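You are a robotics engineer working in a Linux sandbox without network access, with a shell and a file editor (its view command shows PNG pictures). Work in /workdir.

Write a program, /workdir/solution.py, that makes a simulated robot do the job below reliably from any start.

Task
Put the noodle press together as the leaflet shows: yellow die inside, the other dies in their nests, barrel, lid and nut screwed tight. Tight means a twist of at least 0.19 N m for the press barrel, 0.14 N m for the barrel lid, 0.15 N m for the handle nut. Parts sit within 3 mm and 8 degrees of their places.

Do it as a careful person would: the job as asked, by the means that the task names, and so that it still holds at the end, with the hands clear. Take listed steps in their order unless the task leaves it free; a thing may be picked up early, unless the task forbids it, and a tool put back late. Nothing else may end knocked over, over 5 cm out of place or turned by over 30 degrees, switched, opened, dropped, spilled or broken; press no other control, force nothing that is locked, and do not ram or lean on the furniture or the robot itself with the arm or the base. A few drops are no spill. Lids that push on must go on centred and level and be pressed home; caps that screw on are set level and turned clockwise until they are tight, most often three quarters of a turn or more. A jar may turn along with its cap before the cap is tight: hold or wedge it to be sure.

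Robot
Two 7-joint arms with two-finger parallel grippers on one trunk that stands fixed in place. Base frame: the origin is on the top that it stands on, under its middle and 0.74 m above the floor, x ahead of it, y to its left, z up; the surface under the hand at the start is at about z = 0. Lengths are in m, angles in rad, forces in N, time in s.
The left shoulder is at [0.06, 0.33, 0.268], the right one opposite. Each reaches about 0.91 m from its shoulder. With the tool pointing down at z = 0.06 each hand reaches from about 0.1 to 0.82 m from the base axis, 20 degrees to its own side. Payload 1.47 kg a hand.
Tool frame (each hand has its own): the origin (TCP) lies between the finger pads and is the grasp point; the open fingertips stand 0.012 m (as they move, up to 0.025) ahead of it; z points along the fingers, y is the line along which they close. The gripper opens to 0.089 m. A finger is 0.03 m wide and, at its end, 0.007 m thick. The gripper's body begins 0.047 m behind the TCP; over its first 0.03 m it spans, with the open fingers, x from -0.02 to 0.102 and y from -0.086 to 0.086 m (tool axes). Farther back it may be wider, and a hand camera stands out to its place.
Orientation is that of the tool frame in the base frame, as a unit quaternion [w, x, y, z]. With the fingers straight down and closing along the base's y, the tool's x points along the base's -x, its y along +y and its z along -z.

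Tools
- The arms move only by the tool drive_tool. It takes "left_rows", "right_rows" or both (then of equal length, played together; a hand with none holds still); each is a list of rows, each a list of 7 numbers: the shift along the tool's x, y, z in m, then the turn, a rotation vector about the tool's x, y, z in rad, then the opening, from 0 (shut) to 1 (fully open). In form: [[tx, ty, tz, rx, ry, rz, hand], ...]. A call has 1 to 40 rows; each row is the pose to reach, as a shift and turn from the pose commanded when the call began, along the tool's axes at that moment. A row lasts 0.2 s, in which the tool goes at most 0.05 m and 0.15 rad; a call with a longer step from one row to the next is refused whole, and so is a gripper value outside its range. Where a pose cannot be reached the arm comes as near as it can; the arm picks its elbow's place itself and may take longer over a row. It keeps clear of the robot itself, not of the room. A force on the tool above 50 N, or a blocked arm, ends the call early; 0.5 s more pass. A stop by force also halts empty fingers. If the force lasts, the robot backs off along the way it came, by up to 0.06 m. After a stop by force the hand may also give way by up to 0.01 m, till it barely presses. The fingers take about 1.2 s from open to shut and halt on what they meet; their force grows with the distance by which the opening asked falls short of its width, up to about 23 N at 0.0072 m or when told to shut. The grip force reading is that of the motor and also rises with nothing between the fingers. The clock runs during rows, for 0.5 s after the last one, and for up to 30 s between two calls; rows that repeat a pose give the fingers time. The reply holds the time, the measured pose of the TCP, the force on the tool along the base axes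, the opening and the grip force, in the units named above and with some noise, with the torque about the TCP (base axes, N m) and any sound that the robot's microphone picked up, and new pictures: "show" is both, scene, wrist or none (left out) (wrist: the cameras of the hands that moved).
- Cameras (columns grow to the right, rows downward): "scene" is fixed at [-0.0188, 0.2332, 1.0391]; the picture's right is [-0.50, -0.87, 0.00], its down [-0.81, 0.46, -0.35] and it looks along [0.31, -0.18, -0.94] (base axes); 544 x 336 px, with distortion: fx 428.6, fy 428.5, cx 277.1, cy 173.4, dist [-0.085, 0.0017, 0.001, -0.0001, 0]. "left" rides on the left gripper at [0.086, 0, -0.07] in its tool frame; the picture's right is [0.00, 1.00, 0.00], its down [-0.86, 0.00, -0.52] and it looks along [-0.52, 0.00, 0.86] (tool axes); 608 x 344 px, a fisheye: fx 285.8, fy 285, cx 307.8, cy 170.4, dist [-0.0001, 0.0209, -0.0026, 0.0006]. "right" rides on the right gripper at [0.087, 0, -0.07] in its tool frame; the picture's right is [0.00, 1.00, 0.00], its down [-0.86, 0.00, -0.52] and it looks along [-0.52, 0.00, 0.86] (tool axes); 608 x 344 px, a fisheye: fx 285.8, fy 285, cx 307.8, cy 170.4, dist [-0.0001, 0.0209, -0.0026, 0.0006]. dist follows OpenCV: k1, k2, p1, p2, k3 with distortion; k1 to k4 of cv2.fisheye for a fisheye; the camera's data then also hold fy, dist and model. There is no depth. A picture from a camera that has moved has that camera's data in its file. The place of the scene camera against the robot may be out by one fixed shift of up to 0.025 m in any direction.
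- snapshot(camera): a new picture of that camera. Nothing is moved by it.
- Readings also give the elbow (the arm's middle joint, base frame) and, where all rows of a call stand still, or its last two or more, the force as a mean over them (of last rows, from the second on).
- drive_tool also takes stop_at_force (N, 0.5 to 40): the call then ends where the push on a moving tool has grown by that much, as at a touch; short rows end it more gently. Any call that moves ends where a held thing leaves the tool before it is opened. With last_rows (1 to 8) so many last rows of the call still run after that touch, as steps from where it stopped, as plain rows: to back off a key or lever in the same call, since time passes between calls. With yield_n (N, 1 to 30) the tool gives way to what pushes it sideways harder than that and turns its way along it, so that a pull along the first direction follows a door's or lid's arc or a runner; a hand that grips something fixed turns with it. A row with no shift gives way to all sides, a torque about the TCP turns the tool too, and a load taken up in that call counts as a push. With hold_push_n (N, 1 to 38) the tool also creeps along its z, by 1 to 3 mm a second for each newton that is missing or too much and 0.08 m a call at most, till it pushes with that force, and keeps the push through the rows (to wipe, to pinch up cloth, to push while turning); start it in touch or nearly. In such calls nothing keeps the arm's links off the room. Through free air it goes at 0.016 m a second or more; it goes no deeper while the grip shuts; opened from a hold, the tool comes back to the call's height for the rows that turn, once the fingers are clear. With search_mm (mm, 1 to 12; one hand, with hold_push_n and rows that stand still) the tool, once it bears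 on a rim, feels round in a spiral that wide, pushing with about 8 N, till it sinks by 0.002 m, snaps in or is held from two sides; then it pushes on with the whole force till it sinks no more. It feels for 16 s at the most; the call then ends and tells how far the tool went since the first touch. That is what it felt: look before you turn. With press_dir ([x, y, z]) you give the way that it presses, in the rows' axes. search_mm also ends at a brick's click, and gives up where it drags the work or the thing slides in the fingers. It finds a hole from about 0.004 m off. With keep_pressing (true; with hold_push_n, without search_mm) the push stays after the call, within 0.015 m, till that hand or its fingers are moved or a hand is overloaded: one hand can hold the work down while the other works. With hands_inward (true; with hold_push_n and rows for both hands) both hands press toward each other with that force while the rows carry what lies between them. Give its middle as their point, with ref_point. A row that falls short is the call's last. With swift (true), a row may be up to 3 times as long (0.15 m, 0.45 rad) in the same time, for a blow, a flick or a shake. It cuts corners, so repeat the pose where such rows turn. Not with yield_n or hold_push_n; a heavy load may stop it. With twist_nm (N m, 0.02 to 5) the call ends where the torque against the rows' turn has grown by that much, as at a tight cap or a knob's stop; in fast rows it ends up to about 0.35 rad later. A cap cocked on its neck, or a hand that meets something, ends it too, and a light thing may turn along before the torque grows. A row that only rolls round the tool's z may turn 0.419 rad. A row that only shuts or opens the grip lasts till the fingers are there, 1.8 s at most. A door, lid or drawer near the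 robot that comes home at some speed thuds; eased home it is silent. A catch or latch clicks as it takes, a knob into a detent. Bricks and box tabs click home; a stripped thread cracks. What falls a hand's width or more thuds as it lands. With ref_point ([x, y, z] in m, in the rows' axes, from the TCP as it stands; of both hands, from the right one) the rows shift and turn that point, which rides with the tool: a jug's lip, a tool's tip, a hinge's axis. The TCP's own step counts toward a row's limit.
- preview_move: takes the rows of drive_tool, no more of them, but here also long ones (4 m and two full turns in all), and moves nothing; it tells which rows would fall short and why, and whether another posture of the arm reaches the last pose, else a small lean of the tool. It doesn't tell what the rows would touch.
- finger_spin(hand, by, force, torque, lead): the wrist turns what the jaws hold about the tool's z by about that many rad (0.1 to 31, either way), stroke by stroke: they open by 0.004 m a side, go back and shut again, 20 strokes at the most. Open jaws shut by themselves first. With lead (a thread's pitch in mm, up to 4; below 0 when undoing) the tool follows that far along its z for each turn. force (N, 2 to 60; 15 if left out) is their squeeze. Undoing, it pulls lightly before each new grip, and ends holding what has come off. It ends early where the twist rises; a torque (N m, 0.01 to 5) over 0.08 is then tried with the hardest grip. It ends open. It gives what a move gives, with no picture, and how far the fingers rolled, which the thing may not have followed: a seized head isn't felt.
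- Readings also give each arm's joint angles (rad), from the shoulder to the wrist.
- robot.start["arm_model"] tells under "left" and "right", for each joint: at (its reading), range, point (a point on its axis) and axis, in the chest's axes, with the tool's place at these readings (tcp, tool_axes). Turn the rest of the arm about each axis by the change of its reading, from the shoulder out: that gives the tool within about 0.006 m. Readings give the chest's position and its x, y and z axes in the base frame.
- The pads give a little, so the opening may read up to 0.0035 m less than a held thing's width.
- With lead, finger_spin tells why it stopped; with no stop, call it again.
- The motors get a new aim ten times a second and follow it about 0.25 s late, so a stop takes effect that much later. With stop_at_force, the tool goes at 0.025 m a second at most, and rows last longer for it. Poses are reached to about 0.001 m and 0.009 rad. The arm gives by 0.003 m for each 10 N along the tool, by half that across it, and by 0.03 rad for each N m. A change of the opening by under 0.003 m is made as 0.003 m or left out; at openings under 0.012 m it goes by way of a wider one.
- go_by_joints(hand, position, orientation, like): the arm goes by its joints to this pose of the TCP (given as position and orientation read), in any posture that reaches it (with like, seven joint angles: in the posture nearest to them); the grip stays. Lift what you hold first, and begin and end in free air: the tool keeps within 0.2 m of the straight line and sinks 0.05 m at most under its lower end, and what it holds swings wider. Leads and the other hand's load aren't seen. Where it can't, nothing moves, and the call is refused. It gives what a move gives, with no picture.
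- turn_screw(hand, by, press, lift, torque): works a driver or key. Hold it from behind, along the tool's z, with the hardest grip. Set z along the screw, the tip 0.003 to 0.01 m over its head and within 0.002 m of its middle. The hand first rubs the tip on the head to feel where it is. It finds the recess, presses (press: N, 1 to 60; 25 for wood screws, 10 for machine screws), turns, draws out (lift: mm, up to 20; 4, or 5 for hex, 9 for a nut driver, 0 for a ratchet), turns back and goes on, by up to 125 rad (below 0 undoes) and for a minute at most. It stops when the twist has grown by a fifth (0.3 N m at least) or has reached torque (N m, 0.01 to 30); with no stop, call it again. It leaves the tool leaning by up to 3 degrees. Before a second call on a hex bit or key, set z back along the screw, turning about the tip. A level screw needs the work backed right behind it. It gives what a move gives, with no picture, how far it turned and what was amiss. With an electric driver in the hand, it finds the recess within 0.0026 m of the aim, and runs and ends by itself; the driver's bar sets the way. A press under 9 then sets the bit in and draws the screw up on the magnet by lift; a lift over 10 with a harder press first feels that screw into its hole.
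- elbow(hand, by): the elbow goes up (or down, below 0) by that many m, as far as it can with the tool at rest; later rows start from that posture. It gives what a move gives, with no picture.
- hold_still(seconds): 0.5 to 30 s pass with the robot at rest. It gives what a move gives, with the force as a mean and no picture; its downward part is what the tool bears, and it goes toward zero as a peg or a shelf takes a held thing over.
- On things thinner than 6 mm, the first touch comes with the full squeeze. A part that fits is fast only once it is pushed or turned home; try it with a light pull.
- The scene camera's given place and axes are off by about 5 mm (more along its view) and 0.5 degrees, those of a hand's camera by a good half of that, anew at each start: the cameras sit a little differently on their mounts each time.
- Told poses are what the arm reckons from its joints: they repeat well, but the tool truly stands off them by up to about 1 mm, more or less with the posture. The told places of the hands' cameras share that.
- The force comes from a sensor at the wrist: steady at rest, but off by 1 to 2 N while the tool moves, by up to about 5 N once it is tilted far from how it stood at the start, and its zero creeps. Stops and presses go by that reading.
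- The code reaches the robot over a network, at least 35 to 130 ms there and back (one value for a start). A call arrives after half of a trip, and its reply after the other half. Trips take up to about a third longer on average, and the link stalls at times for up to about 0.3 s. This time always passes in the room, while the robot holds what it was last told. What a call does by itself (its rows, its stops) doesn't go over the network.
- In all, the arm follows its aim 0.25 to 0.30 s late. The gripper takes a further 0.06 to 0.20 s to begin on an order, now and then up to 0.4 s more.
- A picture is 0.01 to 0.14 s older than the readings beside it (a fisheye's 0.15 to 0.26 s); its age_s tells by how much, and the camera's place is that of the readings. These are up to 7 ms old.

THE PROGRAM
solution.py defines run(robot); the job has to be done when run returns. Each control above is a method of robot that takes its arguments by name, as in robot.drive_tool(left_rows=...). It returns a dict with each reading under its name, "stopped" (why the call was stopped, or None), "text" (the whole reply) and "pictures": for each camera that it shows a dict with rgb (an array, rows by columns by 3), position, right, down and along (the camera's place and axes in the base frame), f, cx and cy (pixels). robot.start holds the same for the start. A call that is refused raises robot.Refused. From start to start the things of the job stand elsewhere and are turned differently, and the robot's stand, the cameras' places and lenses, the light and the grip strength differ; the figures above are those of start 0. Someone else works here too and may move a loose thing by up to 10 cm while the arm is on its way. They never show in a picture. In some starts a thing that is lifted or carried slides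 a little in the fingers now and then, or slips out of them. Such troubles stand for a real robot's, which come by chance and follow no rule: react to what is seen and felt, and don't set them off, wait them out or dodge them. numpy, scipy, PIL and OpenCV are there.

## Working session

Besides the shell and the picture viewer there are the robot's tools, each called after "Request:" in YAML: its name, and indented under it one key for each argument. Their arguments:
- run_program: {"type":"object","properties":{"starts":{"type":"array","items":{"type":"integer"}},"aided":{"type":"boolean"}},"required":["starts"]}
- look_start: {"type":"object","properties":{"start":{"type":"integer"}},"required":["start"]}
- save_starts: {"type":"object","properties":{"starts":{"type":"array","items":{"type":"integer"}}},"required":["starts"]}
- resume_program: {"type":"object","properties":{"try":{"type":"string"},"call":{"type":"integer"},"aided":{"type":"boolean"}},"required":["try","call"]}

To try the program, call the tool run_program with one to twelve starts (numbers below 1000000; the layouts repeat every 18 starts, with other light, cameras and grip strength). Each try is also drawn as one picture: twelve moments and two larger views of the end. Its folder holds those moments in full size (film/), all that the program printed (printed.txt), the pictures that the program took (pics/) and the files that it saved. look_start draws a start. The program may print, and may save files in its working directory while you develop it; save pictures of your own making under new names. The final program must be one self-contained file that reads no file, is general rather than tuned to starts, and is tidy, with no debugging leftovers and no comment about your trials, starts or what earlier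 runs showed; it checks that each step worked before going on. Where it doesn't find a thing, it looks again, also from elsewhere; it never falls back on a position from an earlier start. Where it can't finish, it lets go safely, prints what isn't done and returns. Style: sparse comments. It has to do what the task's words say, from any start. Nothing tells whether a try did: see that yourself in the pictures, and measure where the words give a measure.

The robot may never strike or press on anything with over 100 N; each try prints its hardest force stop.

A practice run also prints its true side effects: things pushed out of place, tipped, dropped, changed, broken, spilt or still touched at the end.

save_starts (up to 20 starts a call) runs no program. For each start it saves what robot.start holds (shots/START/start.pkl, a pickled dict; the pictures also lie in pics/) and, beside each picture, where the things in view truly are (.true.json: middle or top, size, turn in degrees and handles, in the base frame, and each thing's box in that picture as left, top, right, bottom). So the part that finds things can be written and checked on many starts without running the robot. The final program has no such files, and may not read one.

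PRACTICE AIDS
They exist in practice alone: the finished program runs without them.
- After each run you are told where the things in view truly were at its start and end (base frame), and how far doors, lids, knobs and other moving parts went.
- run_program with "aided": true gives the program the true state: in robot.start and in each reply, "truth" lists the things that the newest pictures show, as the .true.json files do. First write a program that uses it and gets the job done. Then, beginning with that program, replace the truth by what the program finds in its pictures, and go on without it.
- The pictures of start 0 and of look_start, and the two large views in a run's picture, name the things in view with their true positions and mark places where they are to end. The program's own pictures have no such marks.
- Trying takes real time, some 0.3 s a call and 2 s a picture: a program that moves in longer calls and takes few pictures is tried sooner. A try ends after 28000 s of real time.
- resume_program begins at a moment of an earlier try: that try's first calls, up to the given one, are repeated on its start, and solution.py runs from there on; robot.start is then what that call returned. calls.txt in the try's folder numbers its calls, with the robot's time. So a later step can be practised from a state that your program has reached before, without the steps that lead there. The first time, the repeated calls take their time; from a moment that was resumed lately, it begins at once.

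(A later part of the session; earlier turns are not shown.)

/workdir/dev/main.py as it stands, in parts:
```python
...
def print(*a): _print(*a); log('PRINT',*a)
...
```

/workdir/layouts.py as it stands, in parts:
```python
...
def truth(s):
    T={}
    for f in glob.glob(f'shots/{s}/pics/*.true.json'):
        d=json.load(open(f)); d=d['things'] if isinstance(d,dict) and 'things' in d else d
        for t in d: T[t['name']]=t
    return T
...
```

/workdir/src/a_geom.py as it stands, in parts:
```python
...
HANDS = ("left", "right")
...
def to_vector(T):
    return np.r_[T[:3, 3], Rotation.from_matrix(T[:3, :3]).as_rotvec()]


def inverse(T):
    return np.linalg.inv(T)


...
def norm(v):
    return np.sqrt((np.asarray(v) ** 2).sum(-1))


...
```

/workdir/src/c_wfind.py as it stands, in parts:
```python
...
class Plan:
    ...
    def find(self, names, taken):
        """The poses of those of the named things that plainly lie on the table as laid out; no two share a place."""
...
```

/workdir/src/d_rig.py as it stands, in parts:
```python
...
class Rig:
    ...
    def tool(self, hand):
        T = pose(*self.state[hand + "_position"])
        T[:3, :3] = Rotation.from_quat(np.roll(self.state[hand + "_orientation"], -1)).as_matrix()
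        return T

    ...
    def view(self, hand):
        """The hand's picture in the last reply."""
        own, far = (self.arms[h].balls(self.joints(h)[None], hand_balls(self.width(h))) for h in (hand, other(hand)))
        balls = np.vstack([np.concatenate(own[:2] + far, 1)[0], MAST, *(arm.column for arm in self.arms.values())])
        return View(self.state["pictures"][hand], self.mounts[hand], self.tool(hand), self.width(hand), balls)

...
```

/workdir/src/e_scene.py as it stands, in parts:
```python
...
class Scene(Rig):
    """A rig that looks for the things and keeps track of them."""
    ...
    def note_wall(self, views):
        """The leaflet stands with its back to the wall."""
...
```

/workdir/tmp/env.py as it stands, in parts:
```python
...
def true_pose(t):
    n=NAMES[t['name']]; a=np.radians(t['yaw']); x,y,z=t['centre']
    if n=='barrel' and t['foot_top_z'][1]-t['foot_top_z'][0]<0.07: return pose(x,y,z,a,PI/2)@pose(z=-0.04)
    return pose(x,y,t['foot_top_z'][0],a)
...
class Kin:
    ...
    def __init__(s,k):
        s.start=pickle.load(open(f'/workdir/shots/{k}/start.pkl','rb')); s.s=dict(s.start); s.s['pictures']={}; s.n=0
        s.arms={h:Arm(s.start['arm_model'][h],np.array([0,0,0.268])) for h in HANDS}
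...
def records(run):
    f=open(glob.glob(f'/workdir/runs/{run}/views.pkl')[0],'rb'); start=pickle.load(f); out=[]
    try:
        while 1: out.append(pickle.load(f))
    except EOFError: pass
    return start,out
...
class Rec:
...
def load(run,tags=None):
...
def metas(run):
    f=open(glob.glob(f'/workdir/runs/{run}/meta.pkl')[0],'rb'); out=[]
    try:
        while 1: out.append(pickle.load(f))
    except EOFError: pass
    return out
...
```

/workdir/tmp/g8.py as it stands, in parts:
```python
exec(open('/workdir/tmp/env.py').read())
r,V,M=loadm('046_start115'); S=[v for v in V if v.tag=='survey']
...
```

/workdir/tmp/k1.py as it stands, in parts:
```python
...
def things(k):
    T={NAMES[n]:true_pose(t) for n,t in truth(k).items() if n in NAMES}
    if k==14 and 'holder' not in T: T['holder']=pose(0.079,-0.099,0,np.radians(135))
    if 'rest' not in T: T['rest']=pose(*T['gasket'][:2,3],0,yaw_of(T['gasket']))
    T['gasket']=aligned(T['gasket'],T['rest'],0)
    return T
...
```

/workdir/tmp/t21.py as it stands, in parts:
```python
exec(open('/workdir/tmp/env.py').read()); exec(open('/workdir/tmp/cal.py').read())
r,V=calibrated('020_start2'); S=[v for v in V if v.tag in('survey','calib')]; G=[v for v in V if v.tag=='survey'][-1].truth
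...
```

```bash
cd /workdir && cat src/f_job.py | head -330
```

```text
# ---------------------------------------------------------------- the parts

class Part:
    """Given in mm: its width between the pads and the height of the fingertips over its foot, then the height of its
    foot where it meets the press, where lowering it ends, and where it belongs. A thread has a lead and a twist (N m)
    to reach. `shows` is the least score of a sighting in its place."""

    def __init__(self, name, width, tips, entry, stop, home, place=(0, RING_Y), period=0.0, lead=0, twist=0.0,
                 headings=turns(16), aside=0.0, spare=14.0, squeeze=8.0, play=6.0, shows=0.2):
        self.name, self.shape, self.place = name, SHAPES[name], np.array(place) / 1000
        self.period, self.lead, self.twist, self.headings, self.shows = period, lead, twist, headings, shows
        self.width, self.tips, self.entry, self.stop, self.home = np.array([width, tips, entry, stop, home]) / 1000
        self.aside, self.play, self.open, self.shut = np.array([aside, play, width + spare, width - squeeze]) / 1000
        self.length, self.radius = flip(name)[2, 3], norm(hull_of(self.shape)[:, :2]).max()

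    def like(self, T, model):
        """T, turned as near to the model as leaves the outline the same."""
        return aligned(T, model, 0 if self.name in DIES else self.period)

    def grips(self, T, leans):
        """Poses in the hand that it may get when it is taken from T."""
        reach, on_its_side = reach_of_tips(self.width), abs(T[2, 2]) < 0.7
        if on_its_side:
            heading, depth = np.arctan2(T[1, 2], T[0, 2]), min(self.length / 3, 0.014)
            places = (0.045, 0.07, 0.095) if self is PLUNGER else (self.length / 2,)
            tools = [downward(T[:3, 3] + along * T[:3, 2], heading + turn, lean) @ pose(z=depth - reach)
                     for turn in (0, PI) for lean in leans for along in places]
        else:
            foot = T if T[2, 2] > 0 else T @ flip(self.name)
            tips = self.tips if T[2, 2] > 0 else min(self.tips, self.length / 2 - 0.002)
            tools = [foot @ downward((0, 0, tips), heading, lean) @ pose(0.013 * np.sign(lean), aside, -reach)
                     for heading in self.headings for aside in {self.aside, -self.aside}
                     for lean in ([0] if self.aside else leans)]
        fingers = placed(finger_shape(self.width + 0.008), pose(z=reach - reach_of_tips(self.width + 0.008)))
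        too_low = np.maximum(0.002 * on_its_side - carry(np.array(tools), hull_of(fingers))[..., 2].min(1), 0)
        grips = inverse(shifted(np.array(tools), np.outer(too_low, (0, 0, 1)))) @ T
        balls = balls_of(fingers)
        astride = (distance(self.shape, carry(inverse(grips), balls[:, :3])) > balls[:, 3] - 0.002).all(1)
        return grips[(astride | bool(self.aside)) & ((too_low < 0.002) | on_its_side)]


PARTS = [
    Part("green die", 50.8, 3, 16, 12.5, 10, (-NEST_PITCH, NEST_Y), period=PI, play=2),
    Part("orange die", 50.8, 3, 16, 12.5, 10, (0, NEST_Y), period=2 * PI / 7, play=2),
    Part("blue die", 50.8, 3, 16, 12.5, 10, (NEST_PITCH, NEST_Y), period=PI, play=2),
    Part("holder", 58.8, 17, 73, 64, 64, period=PI, play=4),
    Part("yellow die", 50.8, 3, 94, 91, 72, period=PI / 3, play=2, shows=0.1),
    Part("gasket", 8.4, 0, 94, 94, 81, aside=21.1, spare=7.6, squeeze=8.4, shows=0.1),
    Part("barrel", 50.8, 48, 94, 94, 86, lead=3, twist=0.33, spare=24),
    Part("plunger", 12, 95, 166, 81, 81, spare=28),
    Part("lid", 58, 7, 213, 161, 153, lead=3, twist=0.3, spare=18, play=4, shows=0.31),
    Part("buffer ring", 28, 3, 213, 186, 171, squeeze=6, play=17),
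    Part("handle", 24, 3, 213, 187, 187, period=PI, headings=(0, PI)),
    Part("nut", 25.6, 4, 213, 209, 203, lead=1, twist=0.22, spare=18, play=3),
]
HOLDER, GASKET, BARREL, PLUNGER, HANDLE, NUT = (PARTS[k] for k in (3, 5, 6, 7, 10, 11))
LEANS = np.radians([0, 22, -22, 40, -37, 52, -50, 60])
STROKE = 5 * PI / 8
NO_PLAN = np.inf, None, None, None


def best_of(spots):
    """The best spot for each hand and goal, in order."""
    best = {}
    for spot in sorted(spots, key=lambda s: s.cost):
        best.setdefault((spot.hand, spot.index), spot)
    return list(best.values())


def cheapest(*plans):
    return min(plans, key=lambda plan: plan[0])


def lean_of(T):
    """How far z is from pointing down."""
    return PI - tilt_of(T)


def way_back(tools):
    return np.array([0, 0, 0.15]) - 0.1 * tools[..., :3, 2] * (1, 1, 0)


# ---------------------------------------------------------------- taking things from the table

class Fetcher(Scene):
    """Picks parts up and puts them down."""

    def __init__(self, robot):
        super().__init__(robot)
        self.doubts = []

    def picks(self, part, T, leans):
        """Spots from which to take the part at T, each with the grip that it gives; grips from its top cost least."""
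        grips = part.grips(T, leans)
        if not len(grips):
            return []
        tools = T @ inverse(grips)
        costs = np.array([lean_of(grip) if tilt_of(T) < 0.7 else 3 * max(lean_of(grip) - 0.9, 0) for grip in grips])
        costs += 15 * norm(grips[:, :3, 3]) * (tilt_of(T) > 0.7 and part is PLUNGER)
        load = load_of(part.open) - (0, 0, 0.004 * (part is GASKET), 0)
        spots = best_of(s for hand in HANDS for s in self.spots(hand, tools, way_back(tools), load, [part.name], costs))
        return [(spot, grips[spot.index]) for spot in spots]

    def rests(self, part, hand, grip, point):
        """Spots that set the part down at a point of the table; upright costs least."""
        ways = (settled(part.name, downward((0, 0, 0), 0, lean) @ grip) for lean in (-0.5, 0.5))
        ways = {round(tilt_of(T) / (PI / 2)): T for T in ways}
        if part is HOLDER and 1 in ways:
            # It cannot stand on a lug; set down past its balance, it drops the right way up.
            ways[1] = grounded(part.name, tipped(ways[1], 0.32))
        tools = np.array([pose(*point, 0.006, yaw) @ T @ inverse(grip) for T in ways.values() for yaw in turns(16)])
        costs = 4.0 * np.repeat(list(ways), 16)
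        return self.spots(hand, tools, way_back(tools), load_of(part.open), [part.name], costs)

    def doubt(self, message, times):
        """A poor sight ends the attempt, but only so many times in a step."""
        if self.doubts.count(message) < times:
            self.doubts.append(message)
            raise Trouble(message)

    def sight(self, hand, part):
        """Look at a part that lies under the hand."""
        views = [self.look(hand)]
        T, support = best_fit(part.shape, [self.things[part.name]], views, ON_TABLE, self.solids([part.name]))
        if support < PLAIN_SIGHT:
            self.doubt(f"the {part.name} is not where it was", 2)
        else:
            self.things[part.name] = patterned(part.name, T, views)
            if part.name in self.handled and abs(T[2, 2]) > 0.7 and not right_way_up(part.name, T, views):
                self.doubt(f"the {part.name} lies the other way up", 2)
        return self.things[part.name]

    def pick(self, part, spot, grip):
        hand, planned = spot.hand, self.things[part.name]
        self.withdraw(hand)
        self.jaws(hand, part.open)
        self.go(spot)
        self.tried.append(middle_of(part.name, planned))
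        T = self.sight(hand, part)
        goal = part.like(T, planned) @ inverse(grip)
        above = heights_of(part.name, T).max() + 0.05 - goal[2, 3]
        self.line(hand, shifted(goal, spot.back * above / spot.back[2]), touch=10)
        T = self.sight(hand, part)
        goal = part.like(T, planned) @ inverse(grip)
        if part.tips:
            self.line(hand, goal, 0.005, touch=8)
        else:
            self.line(hand, raised(goal, -0.003), 0.003, touch=2.5)
        if self.tool(hand)[2, 3] > goal[2, 3] + 0.003:
            raise Trouble(f"the fingers met something on the way to the {part.name}")
        excess = self.jaws(hand, part.shut) - part.width
        if not -min(part.width / 6, 0.004) < excess < 0.005:
            raise Trouble(f"the fingers did not close on the {part.name}")
        # Only the knurled half, which belongs at the bottom, is this wide.
        if part is BARREL and tilt_of(T) < 0.1 and excess > 0.002:
            T = T @ flip(part.name)
        self.handled.add(part.name)
        self.tried.clear()
        del self.things[part.name]
        centring = 0, (inverse(goal) @ self.tool(hand))[1, 3], 0
        self.held[hand] = part.name, shifted(inverse(self.tool(hand)) @ T, centring)
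        self.withdraw(hand)

    def release(self, hand, part, T):
        self.held[hand], self.things[part.name] = None, T
        self.jaws(hand, min(part.open, part.width + 0.008))

    def put_down(self, part, spot):
        hand, grip = spot.hand, self.held[spot.hand][1]
        self.go(spot)
        if self.line(hand, raised(spot.goal, 0.025), touch=10):
            raise Trouble(f"the {part.name} met something over the table")
        self.line(hand, raised(spot.goal, -0.012), 0.003, touch=4)
        T = self.tool(hand) @ grip
        self.release(hand, part, settled(part.name, T, middle_of(part.name, T)))
        self.jaws(hand, part.open)
        self.withdraw(hand)

    def begin_sweep(self, name, starts, ends, width, costs):
        """Go to the best start, beside or astride a part, from which the hand has room to go on to the matching end."""
        load, shifts = load_of(width), (starts - ends)[:, :3, 3]
        onward = {(hand, s.index): s.cost for hand in HANDS
                  for s in best_of(self.spots(hand, ends, shifts, load, [name], costs))}
        spots = [s for hand in HANDS for s in self.spots(hand, starts, way_back(starts), load)
                 if (hand, s.index) in onward]
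        if not spots:
            return None
        spot = min(spots, key=lambda s: s.cost + onward[s.hand, s.index])
        self.withdraw(spot.hand)
        self.jaws(spot.hand, width)
        self.go(spot)
        self.handled.add(name)
        if self.line(spot.hand, spot.goal, 0.005, touch=6):
            raise Trouble(f"the fingers met something beside the {name}")
        return spot

    def lay_flat(self):
        """Tip the handle, which stands on a narrow side, over a lower edge."""
        T, width = self.things["handle"], HANDLE.length
        foot = *middle_of("handle", T)[:2], heights_of("handle", T).min()
        frames = [pose(*foot, yaw_of(T) + turn) for turn in (0, PI)]
        tools = [downward((0, 0, 0.016 + reach_of_tips(width)), heading) for heading in (0, PI)]
        tipping = pose(y=-width / 2, z=0.003, roll=0.82) @ pose(y=width / 2)
        starts = np.array([frame @ tool for frame in frames for tool in tools])
        ends = np.array([frame @ tipping @ tool for frame in frames for tool in tools])
        spot = self.begin_sweep("handle", starts, ends, width + 0.014, 0.0)
        if spot:
            self.jaws(spot.hand, width - 0.008)
            for goal in (spot.goal, ends[spot.index]):
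                self.line(spot.hand, raised(goal, 0.006), touch=10)
            self.line(spot.hand, raised(goal, -0.006), 0.002, touch=4)
            self.line(spot.hand, raised(self.aim[spot.hand], -0.001))
            self.jaws(spot.hand, width + 0.008)
            self.line(spot.hand, self.aim[spot.hand] @ pose(z=-0.05))
            self.withdraw(spot.hand)
            self.things["handle"] = frames[spot.index // 2] @ pose(y=-width / 2 - HANDLE.width / 2)

    def nudge(self, part):
        """Push a part that no hand gets at towards the open, with the fingers shut."""
        T, others = self.things[part.name], self.solids([part.name]) + self.walls
        hull, balls, middle = carry(T, hull_of(part.shape)), balls_of(placed(part.shape, T)), middle_of(part.name, T)
        point = np.r_[middle[:2], hull[:, 2].min() + np.clip(np.ptp(hull[:, 2]) / 3, 0.003, 0.012)]
        places, pushes = np.array(self.free_places(part.name, middle, 0.04)).reshape(-1, 2), []
        for heading in turns(16):
            way = pose(yaw=heading)[:3, 0]
            room = (distance(others, balls[:, :3] + np.linspace(0, 0.06, 7)[:, None, None] * way) - balls[:, 3]).min(1)
            if room.min() > min(room[0], 0) - 0.003:
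                cost = 30 * norm(places - (middle + 0.05 * way)[:2]).min(initial=1) + np.exp(-room[-1] / 0.02)
                for turn, lean in itertools.product(turns(4), (0, 0.6, -0.6)):
                    tool = downward(point, heading + turn, lean) @ pose(0.013 * np.sign(lean), 0, -reach_of_tips(0))
                    behind = ((middle - hull) @ way).max() + 0.013 + 0.008 * abs(np.cos(turn))
                    start, end = shifted(tool, -behind * way), shifted(tool, 0.025 * way)
                    pushes.append((start, end, cost + abs(lean), 0.05 * way))
        if pushes:
            starts, ends, costs, moves = map(np.array, zip(*pushes))
            spot = self.begin_sweep(part.name, starts, ends, 0, costs)
            if spot:
                self.line(spot.hand, ends[spot.index], 0.004, touch=5)
                self.line(spot.hand, shifted(self.aim[spot.hand], -0.1 * moves[spot.index]))
                self.way_out[spot.hand] = self.aim[spot.hand][:3, 3] + spot.back
                self.things[part.name] = shifted(T, moves[spot.index])
                self.withdraw(spot.hand)


# ---------------------------------------------------------------- building the press

class Job(Fetcher):

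    def __init__(self, robot):
        super().__init__(robot)
        self.handle_turn, self.done = 0.0, []

    def target(self, part, height):
        return self.things["stand"] @ pose(*part.place, height, self.handle_turn * (part is HANDLE))

    def seats(self, part, hand, grip, others=None):
        """Spots that lower the part into its place."""
        T = self.target(part, part.stop + 0.006)
        yaws = turns(round(2 * PI / part.period) if part.period else 16)
        tools = np.array([T @ pose(yaw=yaw) @ inverse(grip) for yaw in yaws])
        if tools[0, 2, 2] > -0.98:
            return []
        back, sweep = (0, 0, max(part.entry + 0.035, 0.15) - part.stop), STROKE * bool(part.lead or part is HANDLE)
        return self.spots(hand, tools, back, load_of(part.open), [part.name], others=others, sweep=sweep)

    def plan(self, part, T):
        """The cheapest pick after which the same hand can lower the part into its place."""
        tried, best = set(), NO_PLAN
        for spot, grip in self.picks(part, T, [0]) if tilt_of(T) < 0.07 else []:
            key = spot.hand, spot.index if part.period else grip[1, 3] > 0.01
            if key not in tried and spot.cost < best[0] - 0.7:
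                tried.add(key)
                for seat in self.seats(part, spot.hand, grip)[:1]:
                    best = cheapest(best, (spot.cost + seat.cost, spot, grip, None))
        return best

    def detour(self, part, T, picks):
        """The cheapest way from one of these picks to a better place on the table, and on from there:
        its cost, the spot and grip to take the part, and the spot to set it down."""
        radius = part.radius if tilt_of(T) < 0.7 else max(part.radius, part.length / 2)
        picks = [pick for hand in HANDS for pick in [p for p in picks if p[0].hand == hand][:6]]
        best, next_pick = NO_PLAN, {}
        for number, point in enumerate(self.free_places(part.name, T[:3, 3], radius)[:12] if picks else []):
            if best[0] < min(spot.cost for spot, _ in picks) + 1.5 + number + 4 * (tilt_of(T) > 2.3):
                break
            later = 1 + min(self.plan(part, pose(*point))[0], 20)
            for spot, grip in picks:
                for rest in self.rests(part, spot.hand, grip, point) if later + spot.cost < best[0] else []:
                    cost, left = later + spot.cost + rest.cost, settled(part.name, rest.goal @ grip, point)
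                    key = number, *left[:3, 2].round(1)
                    if cost < best[0] and tilt_of(left) > 0.7 and key not in next_pick:
                        next_pick[key] = min([s.cost for s, _ in self.picks(part, left, LEANS)] + [20])
                    best = cheapest(best, (cost + next_pick.get(key, 0), spot, grip, rest))
        return best

    def fetch(self, part):
        """Get the part into a hand that can bring it to its place."""
        for _ in range(5):
            T = self.things[part.name]
            plan = self.plan(part, T)
            if plan[0] > 3:
                plan = cheapest(plan, self.detour(part, T, self.picks(part, T, LEANS)))
            _, spot, grip, rest = plan
            if not spot:
                if part is HANDLE and abs(T[2, 1]) > 0.9:
                    self.lay_flat()
                else:
                    self.nudge(part)
                break
            self.pick(part, spot, grip)
            if not rest:
                return spot.hand
            self.put_down(part, rest)
        raise Trouble(f"no hand gets at the {part.name}")

    def set_aside(self, hand, part):
        """Put down what the hand holds."""
        grip = self.held[hand][1]
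        rest = self.detour(part, self.tool(hand) @ grip, [(Spot(hand, *[None] * 4, 0, 0), grip)])[3]
        if not rest:
            raise Trouble(f"there is no place to put the {part.name} down")
        self.put_down(part, rest)

    def sight_press(self, views, part, blockers):
        """Correct the place of the press from views of where this part goes; tells whether it shows plainly."""
        T = self.target(part, part.entry)
        shape = placed(self.solids(set(self.things) - set(self.press) | {part.name}), inverse(T))
        seen, support = best_fit(shape, [T], views, (0.002, 0.002, 0, 0, 0, 0.01), blockers)
```

```bash
cd /workdir && ls runs | tr '\n' ' '; du -sh runs; df -h /workdir | tail -1
```

```text
002_start3 003_start3 004_start3 005_start13 006_start13 007_start13 008_start13 009_start13 010_start13 011_start13 012_start13 013_start13 014_start13 015_start13 016_start13 017_start3 018_start3 019_start3 020_start10 020_start18 020_start2 020_start21 021_start13 022_start37 022_start40 022_start41 022_start42 022_start43 022_start45 022_start50 022_start52 022_start53 023_start0 023_start10 023_start12 023_start14 023_start16 023_start2 023_start27 023_start4 023_start6 023_start9 024_start13 025_start13 026_start1 026_start11 026_start13 027_start1 027_start11 027_start13 028_start1 028_start11 028_start12 028_start13 029_start0 029_start2 029_start3 029_start4 029_start5 029_start6 029_start7 029_start8 030_start0 030_start2 030_start3 030_start4 030_start5 030_start6 031_start1 031_start14 031_start15 031_start17 031_start3 031_start9 032_start22 032_start24 032_start29 032_start30 032_start31 032_start33 033_start10 033_start14 033_start16 033_start2 033_start24 033_start8 034_start26 034_start35 034_start49 034_start58 035_start11 035_start13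 035_start6 035_start8 036_start11 036_start13 036_start9 037_start12 037_start13 038_start13 039_start13 040_start13 041_start100 041_start101 041_start105 042_start102 042_start103 042_start104 042_start106 042_start107 042_start108 043_start103 044_start109 044_start110 044_start111 044_start112 044_start113 044_start114 045_start114 046_start115 046_start116 046_start117 046_start118 046_start119 046_start120 7.9G	runs
/dev/vda        252G   11G   71G  13% /
```

```bash
cd /workdir && cat > tmp/h1.py <<'EOF'
exec(open('/workdir/tmp/env.py').read())
runs=[os.path.basename(p) for p in sorted(glob.glob('runs/*')) if os.path.basename(p)>='029' and os.path.exists(p+'/meta.pkl') and os.path.exists(p+'/views.pkl')]
if len(sys.argv)>1: runs=sys.argv[1:]
os.makedirs('/tmp/cal',exist_ok=True)
for run_ in runs:
    try:
        M=metas(run_)
        f=open(f'/workdir/runs/{run_}/views.pkl','rb'); st=pickle.load(f); R=[]
        while 1:
            x=pickle.load(f)
            if x['tag']!='survey': break
            R.append(x)
    except EOFError: pass
    if not R or not M: print(run_,'none'); continue
    r=Scene(Rec(st)); V=[]
    for x in R:
        r.state=x['state']
        for h,p in x['state']['pictures'].items():
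            if h not in HANDS: continue
            v=r.view(h); v.hand,v.tool,v.truth=h,r.tool(h),{n:true_pose(t) for n,t in x['truth'].items()}; V.append(v)
    true=[v.truth['stand'] for v in V if 'stand' in v.truth][0]
    cal=[k for k,v in enumerate(V) if norm((v.tool-true)[:2,3])<0.03 and v.tool[2,3]<0.26 and v.tool[2,2]<-0.999]
    before=V[:cal[0]]
    r.note_wall(before[:8]) 
    t=time.time(); miss=r.find(['stand'],before)
    T=r.things.get('stand')
    e=to_vector(inverse(true)@T) if T is not None else None
    print(run_,len(before),len(cal),'err',None if e is None else (1000*(T-true)[:2,3]).round(1),None if e is None else round(np.degrees(e[5]),1),round(time.time()-t,1),flush=True)
    pickle.dump(dict(first=T,true=true,views=[V[k].__dict__ for k in cal],mounts=M[0]['mounts']),open(f'/tmp/cal/{run_}.pkl','wb'))
EOF
OMP_NUM_THREADS=1 timeout 570 python tmp/h1.py
```

```text
029_start0 none
029_start2 none
029_start3 none
029_start4 none
029_start5 none
029_start6 none
029_start7 12 8 err [-0.2 -4.5] 0.3 6.1
029_start8 none
030_start0 12 8 err [ 0.5 -1.3] 0.3 6.3
030_start2 12 8 err [-4.5  0.1] -0.3 6.2
030_start3 12 8 err [-0.4  2.1] -0.6 5.0
030_start4 12 8 err [-1.1  3.7] 0.3 6.3
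030_start5 12 8 err [-2.1 -2.2] -1.4 6.4
030_start6 12 8 err [2.  1.7] -0.2 6.0
031_start1 12 8 err [2.8 2.2] 0.0 6.5
031_start14 11 8 err [-2.5  0.7] 0.2 6.1
031_start15 12 8 err [-1.2  1.4] -0.5 6.6
031_start17 12 8 err [-0.7 -0.1] -0.1 5.2
031_start3 12 8 err [-0.5  2. ] -0.7 5.9
031_start9 12 8 err [-0.5 -1.7] -0.6 6.1
032_start22 12 8 err [ 2.2 -5.1] 0.2 6.0
032_start24 12 8 err [ 0.4 -2.1] -0.4 5.0
032_start29 12 8 err [ 2.3 -2.4] -0.1 6.4
032_start30 12 8 err [-1.1  0.1] -0.2 6.3
032_start31 12 8 err [0.2 2.7] 0.3 6.4
032_start33 12 8 err [0.7 1.1] -0.5 6.5
033_start10 12 8 err [-1.2 -0.9] -0.4 6.1
033_start14 11 8 err [-2.7  0.8] 0.3 6.2
033_start16 12 8 err [6.9 1.6] 0.0 5.7
033_start2 12 8 err [-4.6 -0.2] -0.3 7.0
033_start24 12 8 err [ 0.1 -1.9] -0.3 6.1
033_start8 12 8 err [0.5 0.9] 0.5 7.0
035_start11 12 8 err [-1.3  2.8] -0.1 7.4
035_start13 12 8 err [1.8 0.1] 0.2 7.7
035_start6 12 8 err [2.  1.9] -0.3 7.7
035_start8 12 8 err [0.4 1. ] 0.5 6.8
036_start11 12 8 err [-1.7  3. ] 0.0 7.2
036_start13 12 8 err [ 2.3 -0.8] 0.3 7.4
036_start9 12 8 err [-0.5 -1.6] -0.5 7.4
037_start12 12 8 err [1.9 3.4] 0.1 7.6
037_start13 12 8 err [ 2.2 -1.1] 0.5 6.9
039_start13 none
040_start13 none
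041_start100 12 8 err [ 0.9 -1. ] 0.2 6.0
041_start101 12 8 err [1.3 1. ] -0.1 6.6
041_start105 12 8 err [ 0.4 -0.9] -0.7 6.6
042_start102 12 8 err [-0.7  1.7] 0.2 6.4
042_start103 12 8 err [4.4 4.2] 0.1 6.4
042_start104 11 8 err [0.2 3.4] 0.5 6.0
```

```bash
cd /workdir && OMP_NUM_THREADS=1 timeout 570 python tmp/h1.py 042_start106 042_start107 042_start108 044_start109 044_start110 044_start111 044_start112 044_start113 044_start114 046_start115 046_start116 046_start117 046_start118 046_start119 046_start120; du -sh /tmp/cal
```

```text
042_start106 12 8 err [-1.6  1.1] 0.2 6.5
042_start107 12 8 err [-3.1 -2.6] -0.8 6.0
042_start108 12 8 err [0.7 0.5] 0.7 6.5
044_start109 12 8 err [-0.9 -2.3] 0.2 6.8
044_start110 12 8 err [2.8 4.6] -0.2 6.8
044_start111 12 8 err [-2.  -0.8] -0.3 6.5
044_start112 12 8 err [-0.4  5.9] 0.2 6.4
044_start113 12 8 err [-2.7 -3.9] -0.0 6.2
044_start114 12 8 err [-5.4  0.8] -0.4 5.9
046_start115 12 8 err [-9.   1.3] 1.0 6.0
046_start116 12 8 err [ 5.8 -5.1] 1.0 5.2
046_start117 12 8 err [ 1.5 -6. ] -0.4 5.8
046_start118 12 8 err [ 1.2 -1.3] -0.2 6.4
046_start119 12 8 err [ 1.6 -1.7] -0.7 6.1
046_start120 12 8 err [1.4 0.5] 0.0 5.5
1.4G	/tmp/cal
```

```bash
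cd /workdir && sed -n 330,700p src/f_job.py
```

```text
        seen, support = best_fit(shape, [T], views, (0.002, 0.002, 0, 0, 0, 0.01), blockers)
        self.press_lost = support < PLAIN_SIGHT
        if not self.press_lost:
            self.things.update({name: seen @ inverse(T) @ self.things[name] for name in self.press})
        return not self.press_lost

    def sight_grip(self, hand, part, view):
        """The pose of the part in a hand that points down; it may have slid, but not upward."""
        tool = self.tool(hand)
        held = tool @ self.held[hand][1]
        leeway = 0.0006, 0.0003, 0.002, 0.002, 0.003, 0.04
        T, support = best_fit(part.shape, [held], [view], leeway, axes=tool[:3, :3])
        if support < PLAIN_SIGHT:
            self.doubt(f"the {part.name} has slid in the fingers", 2)
        return raised(part.like(T, held), min((held - T)[2, 3], 0))

    def insert(self, hand, part):
        spots = self.seats(part, hand, self.held[hand][1])
        if not spots:
            raise Trouble(f"the {hand} hand cannot bring the {part.name} to its place")
        self.go(spots[0])
        if self.line(hand, raised(spots[0].goal, part.entry + 0.03 - part.stop), touch=10):
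            self.press_lost = True
            raise Trouble(f"the {part.name} met something over the press")
        view = self.look(hand)
        T = self.sight_grip(hand, part, view)
        if not self.sight_press([view], part, placed(part.shape, T)):
            self.doubt("the press is not where it was", 1)
        target = aligned(self.target(part, part.stop), T, part.period)
        goal = target @ inverse(pose(*T[:3, 3], yaw_of(T))) @ self.tool(hand)
        self.line(hand, raised(goal, part.entry - part.stop + 0.008), touch=8)
        for searches in itertools.count():
            self.line(hand, raised(goal, -0.004), 0.003, touch=4)
            high = self.tool(hand)[2, 3] - goal[2, 3]
            if high < part.play:
                break
            if searches > 2 * (part is HANDLE):
                raise Trouble(f"the {part.name} does not go in")
            if part is HANDLE and high < 0.02:
                self.find_square(hand)
            else:
                self.drive(hand, np.zeros((2, 6)), hold_push_n=5, search_mm=3)
            goal[:2, 3] = self.tool(hand)[:2, 3]
        self.line(hand, raised(self.aim[hand], 0.001))
        self.release(hand, part, self.target(part, part.stop if part.lead else part.home))
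        self.withdraw(hand)

    def find_square(self, hand):
        """Turn the handle a quarter round, pressing lightly, so that it drops on; then back, with the plunger."""
        before = self.aim[hand]
        self.drive(hand, np.outer(np.arange(1, 41), (0, 0, 0, 0, 0, 0.042)), hold_push_n=3)
        self.line(hand, shifted(before, self.tool(hand)[:3, 3] - before[:3, 3]))

    def seen_in_place(self, part, height, views):
        """The part's pose, if the views show it in its place with its foot at this height."""
        if views and self.sight_press(views, part, placed(part.shape, self.target(part, height))):
            target, blockers = self.target(part, height), self.solids([part.name])
            T, support = best_fit(part.shape, [target], views, (0.0015, 0.0015, 0, 0, 0, 0.04), blockers)
            score = support * np.sqrt(tint(part.name, T, views, blockers))
            if score > part.shows and norm((T - target)[:2, 3]) < 0.005:
                self.things[part.name] = target
                if part.name not in self.press:
                    self.press.append(part.name)
                return T
        return None

    def check(self, hand, part, height):
        T = self.seen_in_place(part, height, [self.look(hand)])
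        if T is None:
            if part.name in self.press:
                self.press.remove(part.name)
            raise Trouble(f"the {part.name} does not seem to sit in its place")
        return T

    def turners(self, part, hands=HANDS, others=None):
        grip = part.grips(np.eye(4), [0])[0]
        return best_of(spot for hand in hands for spot in self.seats(part, hand, grip, others))

    def holds(self, headings):
        """The best pair of spots: one hand takes an end of the handle, level and along a heading, the other the nut."""
        axis = self.target(HANDLE, HANDLE.home + 0.008)[:3, 3]
        tools = np.array([downward(axis, heading, -PI / 2) @ pose(z=-0.063) for heading in headings])
        costs = 0.3 * (np.abs(wrap(headings - yaw_of(self.things["stand"]), PI)) > 0.01)
        load, back, pairs = load_of(0.05), -0.06 * tools[:, :3, 2], []
        for hold in best_of(s for hand in HANDS for s in self.spots(hand, tools, back, load, ["handle", "nut"], costs)):
            if len(pairs) < 4:
                others = self.body(hold.hand, hold.way, load)
                pairs += [(hold, turner) for turner in self.turners(NUT, [other(hold.hand)], others)[:1]]
        if not pairs:
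            raise Trouble("no hand can hold the handle")
        return min(pairs, key=lambda pair: pair[0].cost + pair[1].cost)

    def choose_handle_turn(self):
        turn = turns(24)
        self.handle_turn = turn[self.holds(yaw_of(self.things["stand"]) + turn)[0].index] % PI

    def stroke(self, hand, angle, **options):
        """Turn what is between the jaws clockwise, and roll back with them open; tells whether the twist ended it."""
        before = self.aim[hand]
        stopped = self.call("finger_spin", hand=hand, by=angle, force=20, **options)
        self.aim[hand], self.opening[hand] = self.tool(hand), self.width(hand)
        self.line(hand, raised(before, self.aim[hand][2, 3] - before[2, 3]))
        if stopped and "twist" not in stopped:
            raise Trouble(f"turning failed: {stopped}")
        return bool(stopped)

    def tighten(self, part):
        hold, spot = self.holds(yaw_of(self.things["handle"]) + turns(2)) if part is NUT else (None, None)
        spot = spot or next(iter(self.turners(part)), None)
        if not spot:
            raise Trouble(f"no hand can turn the {part.name}")
        hand = spot.hand
        if hold:
            self.jaws(hold.hand, 0.05)
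            self.go(hold)
            if self.line(hold.hand, hold.goal, 0.005, touch=6) or self.jaws(hold.hand, HANDLE.shut) < 0.02:
                raise Trouble("the fingers did not close on the handle")
        self.withdraw(hand)
        self.jaws(hand, part.open)
        self.go(spot)
        T = self.check(hand, part, self.things[part.name][2, 3])
        if self.line(hand, shifted(spot.goal, T[:3, 3] - (*spot.goal[:2, 3], part.stop + 0.006)), 0.005, touch=6):
            raise Trouble(f"the fingers met something on the way to the {part.name}")
        sink, thread = part.lead / 1000 * STROKE / (2 * PI), {"torque": part.twist, "lead": part.lead}
        for _ in range(int((part.stop - part.home) / sink) + 8):
            if self.stroke(hand, STROKE, **thread) and self.stroke(hand, 1.0, **thread):
                break
            self.things[part.name] = self.target(part, max(self.things[part.name][2, 3] - sink, part.home))
        else:
            raise Trouble(f"the {part.name} does not get tight")
        if hold:
            self.jaws(hold.hand, 0.05)
            self.withdraw(hold.hand)
            if self.handle_turn > 0.1:
                for _ in range(2):
                    self.stroke(hand, self.handle_turn / 2)
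                self.handle_turn = 0.0
                self.things["handle"] = self.target(HANDLE, HANDLE.home)
        self.withdraw(hand)
        self.check(hand, part, part.home)

    def let_go(self, part):
        """Free both hands, and get them clear."""
        for hand in HANDS:
            if self.way_out[hand] is not None and not self.held[hand]:
                self.jaws(hand, max(part.open, self.width(hand) + 0.008 * (part is NUT)))
            self.withdraw(hand)
        for hand in HANDS:
            if self.held[hand]:
                self.set_aside(hand, part)

    def search(self, part):
        """Look for a part in its place, round where it was, and then everywhere."""
        name, views = part.name, []
        if name in self.things:
            last, place = self.things[name][:3, 3], self.target(part, part.home + part.length)[:3, 3]
            if name in self.handled and norm((last - place)[:2]) < 0.12:
                views = self.views_round(place, (max(place[2], part.entry) + 0.11,) * 3)
                for height in (part.stop, part.home) if part.lead else (part.home,):
                    if self.seen_in_place(part, height, views) is not None:
                        return
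            views += self.views_round(last, (0.27 + last[2] / 2,) * 4)
        untouched = name not in self.handled and self.attempt < 3
        self.find_again(name, [self.find_moved] * untouched + [self.find_fallen], views)

    def mount(self, part):
        """One attempt at a step of the leaflet; a later one first sets right what went wrong."""
        in_hand = any(self.held.values())
        if self.attempt:
            self.let_go(part)
        if self.press_lost:
            self.find_press()
        if part.name not in self.things or self.attempt and not in_hand and part.name not in self.press:
            self.search(part)
        if part.name not in self.press:
            if part is HANDLE:
                self.choose_handle_turn()
            hand = self.fetch(part)
            self.insert(hand, part)
            self.check(hand, part, part.stop if part.lead else part.home)
        if part.lead:
            self.tighten(part)

    def work(self):
        self.survey([part.name for part in PARTS])
        for part in PARTS:
            self.doubts, self.tried = [], []
            for self.attempt in range(12):
                if attempted(self.mount, part):
                    self.done.append(part.name)
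                    break
            else:
                return self.let_go(part)


def attempted(step, *arguments):
    try:
        step(*arguments)
    except Exception as trouble:
        print(trouble if isinstance(trouble, Trouble) else repr(trouble))
        return False
    return True


def run(robot):
    job = Job(robot)
    attempted(job.work)
    for hand in 2 * HANDS:
        attempted(job.park, hand)
    missing = [part.name for part in PARTS if part.name not in job.done]
    print("not done: " + ", ".join(missing) if missing else "the press is put together")
```

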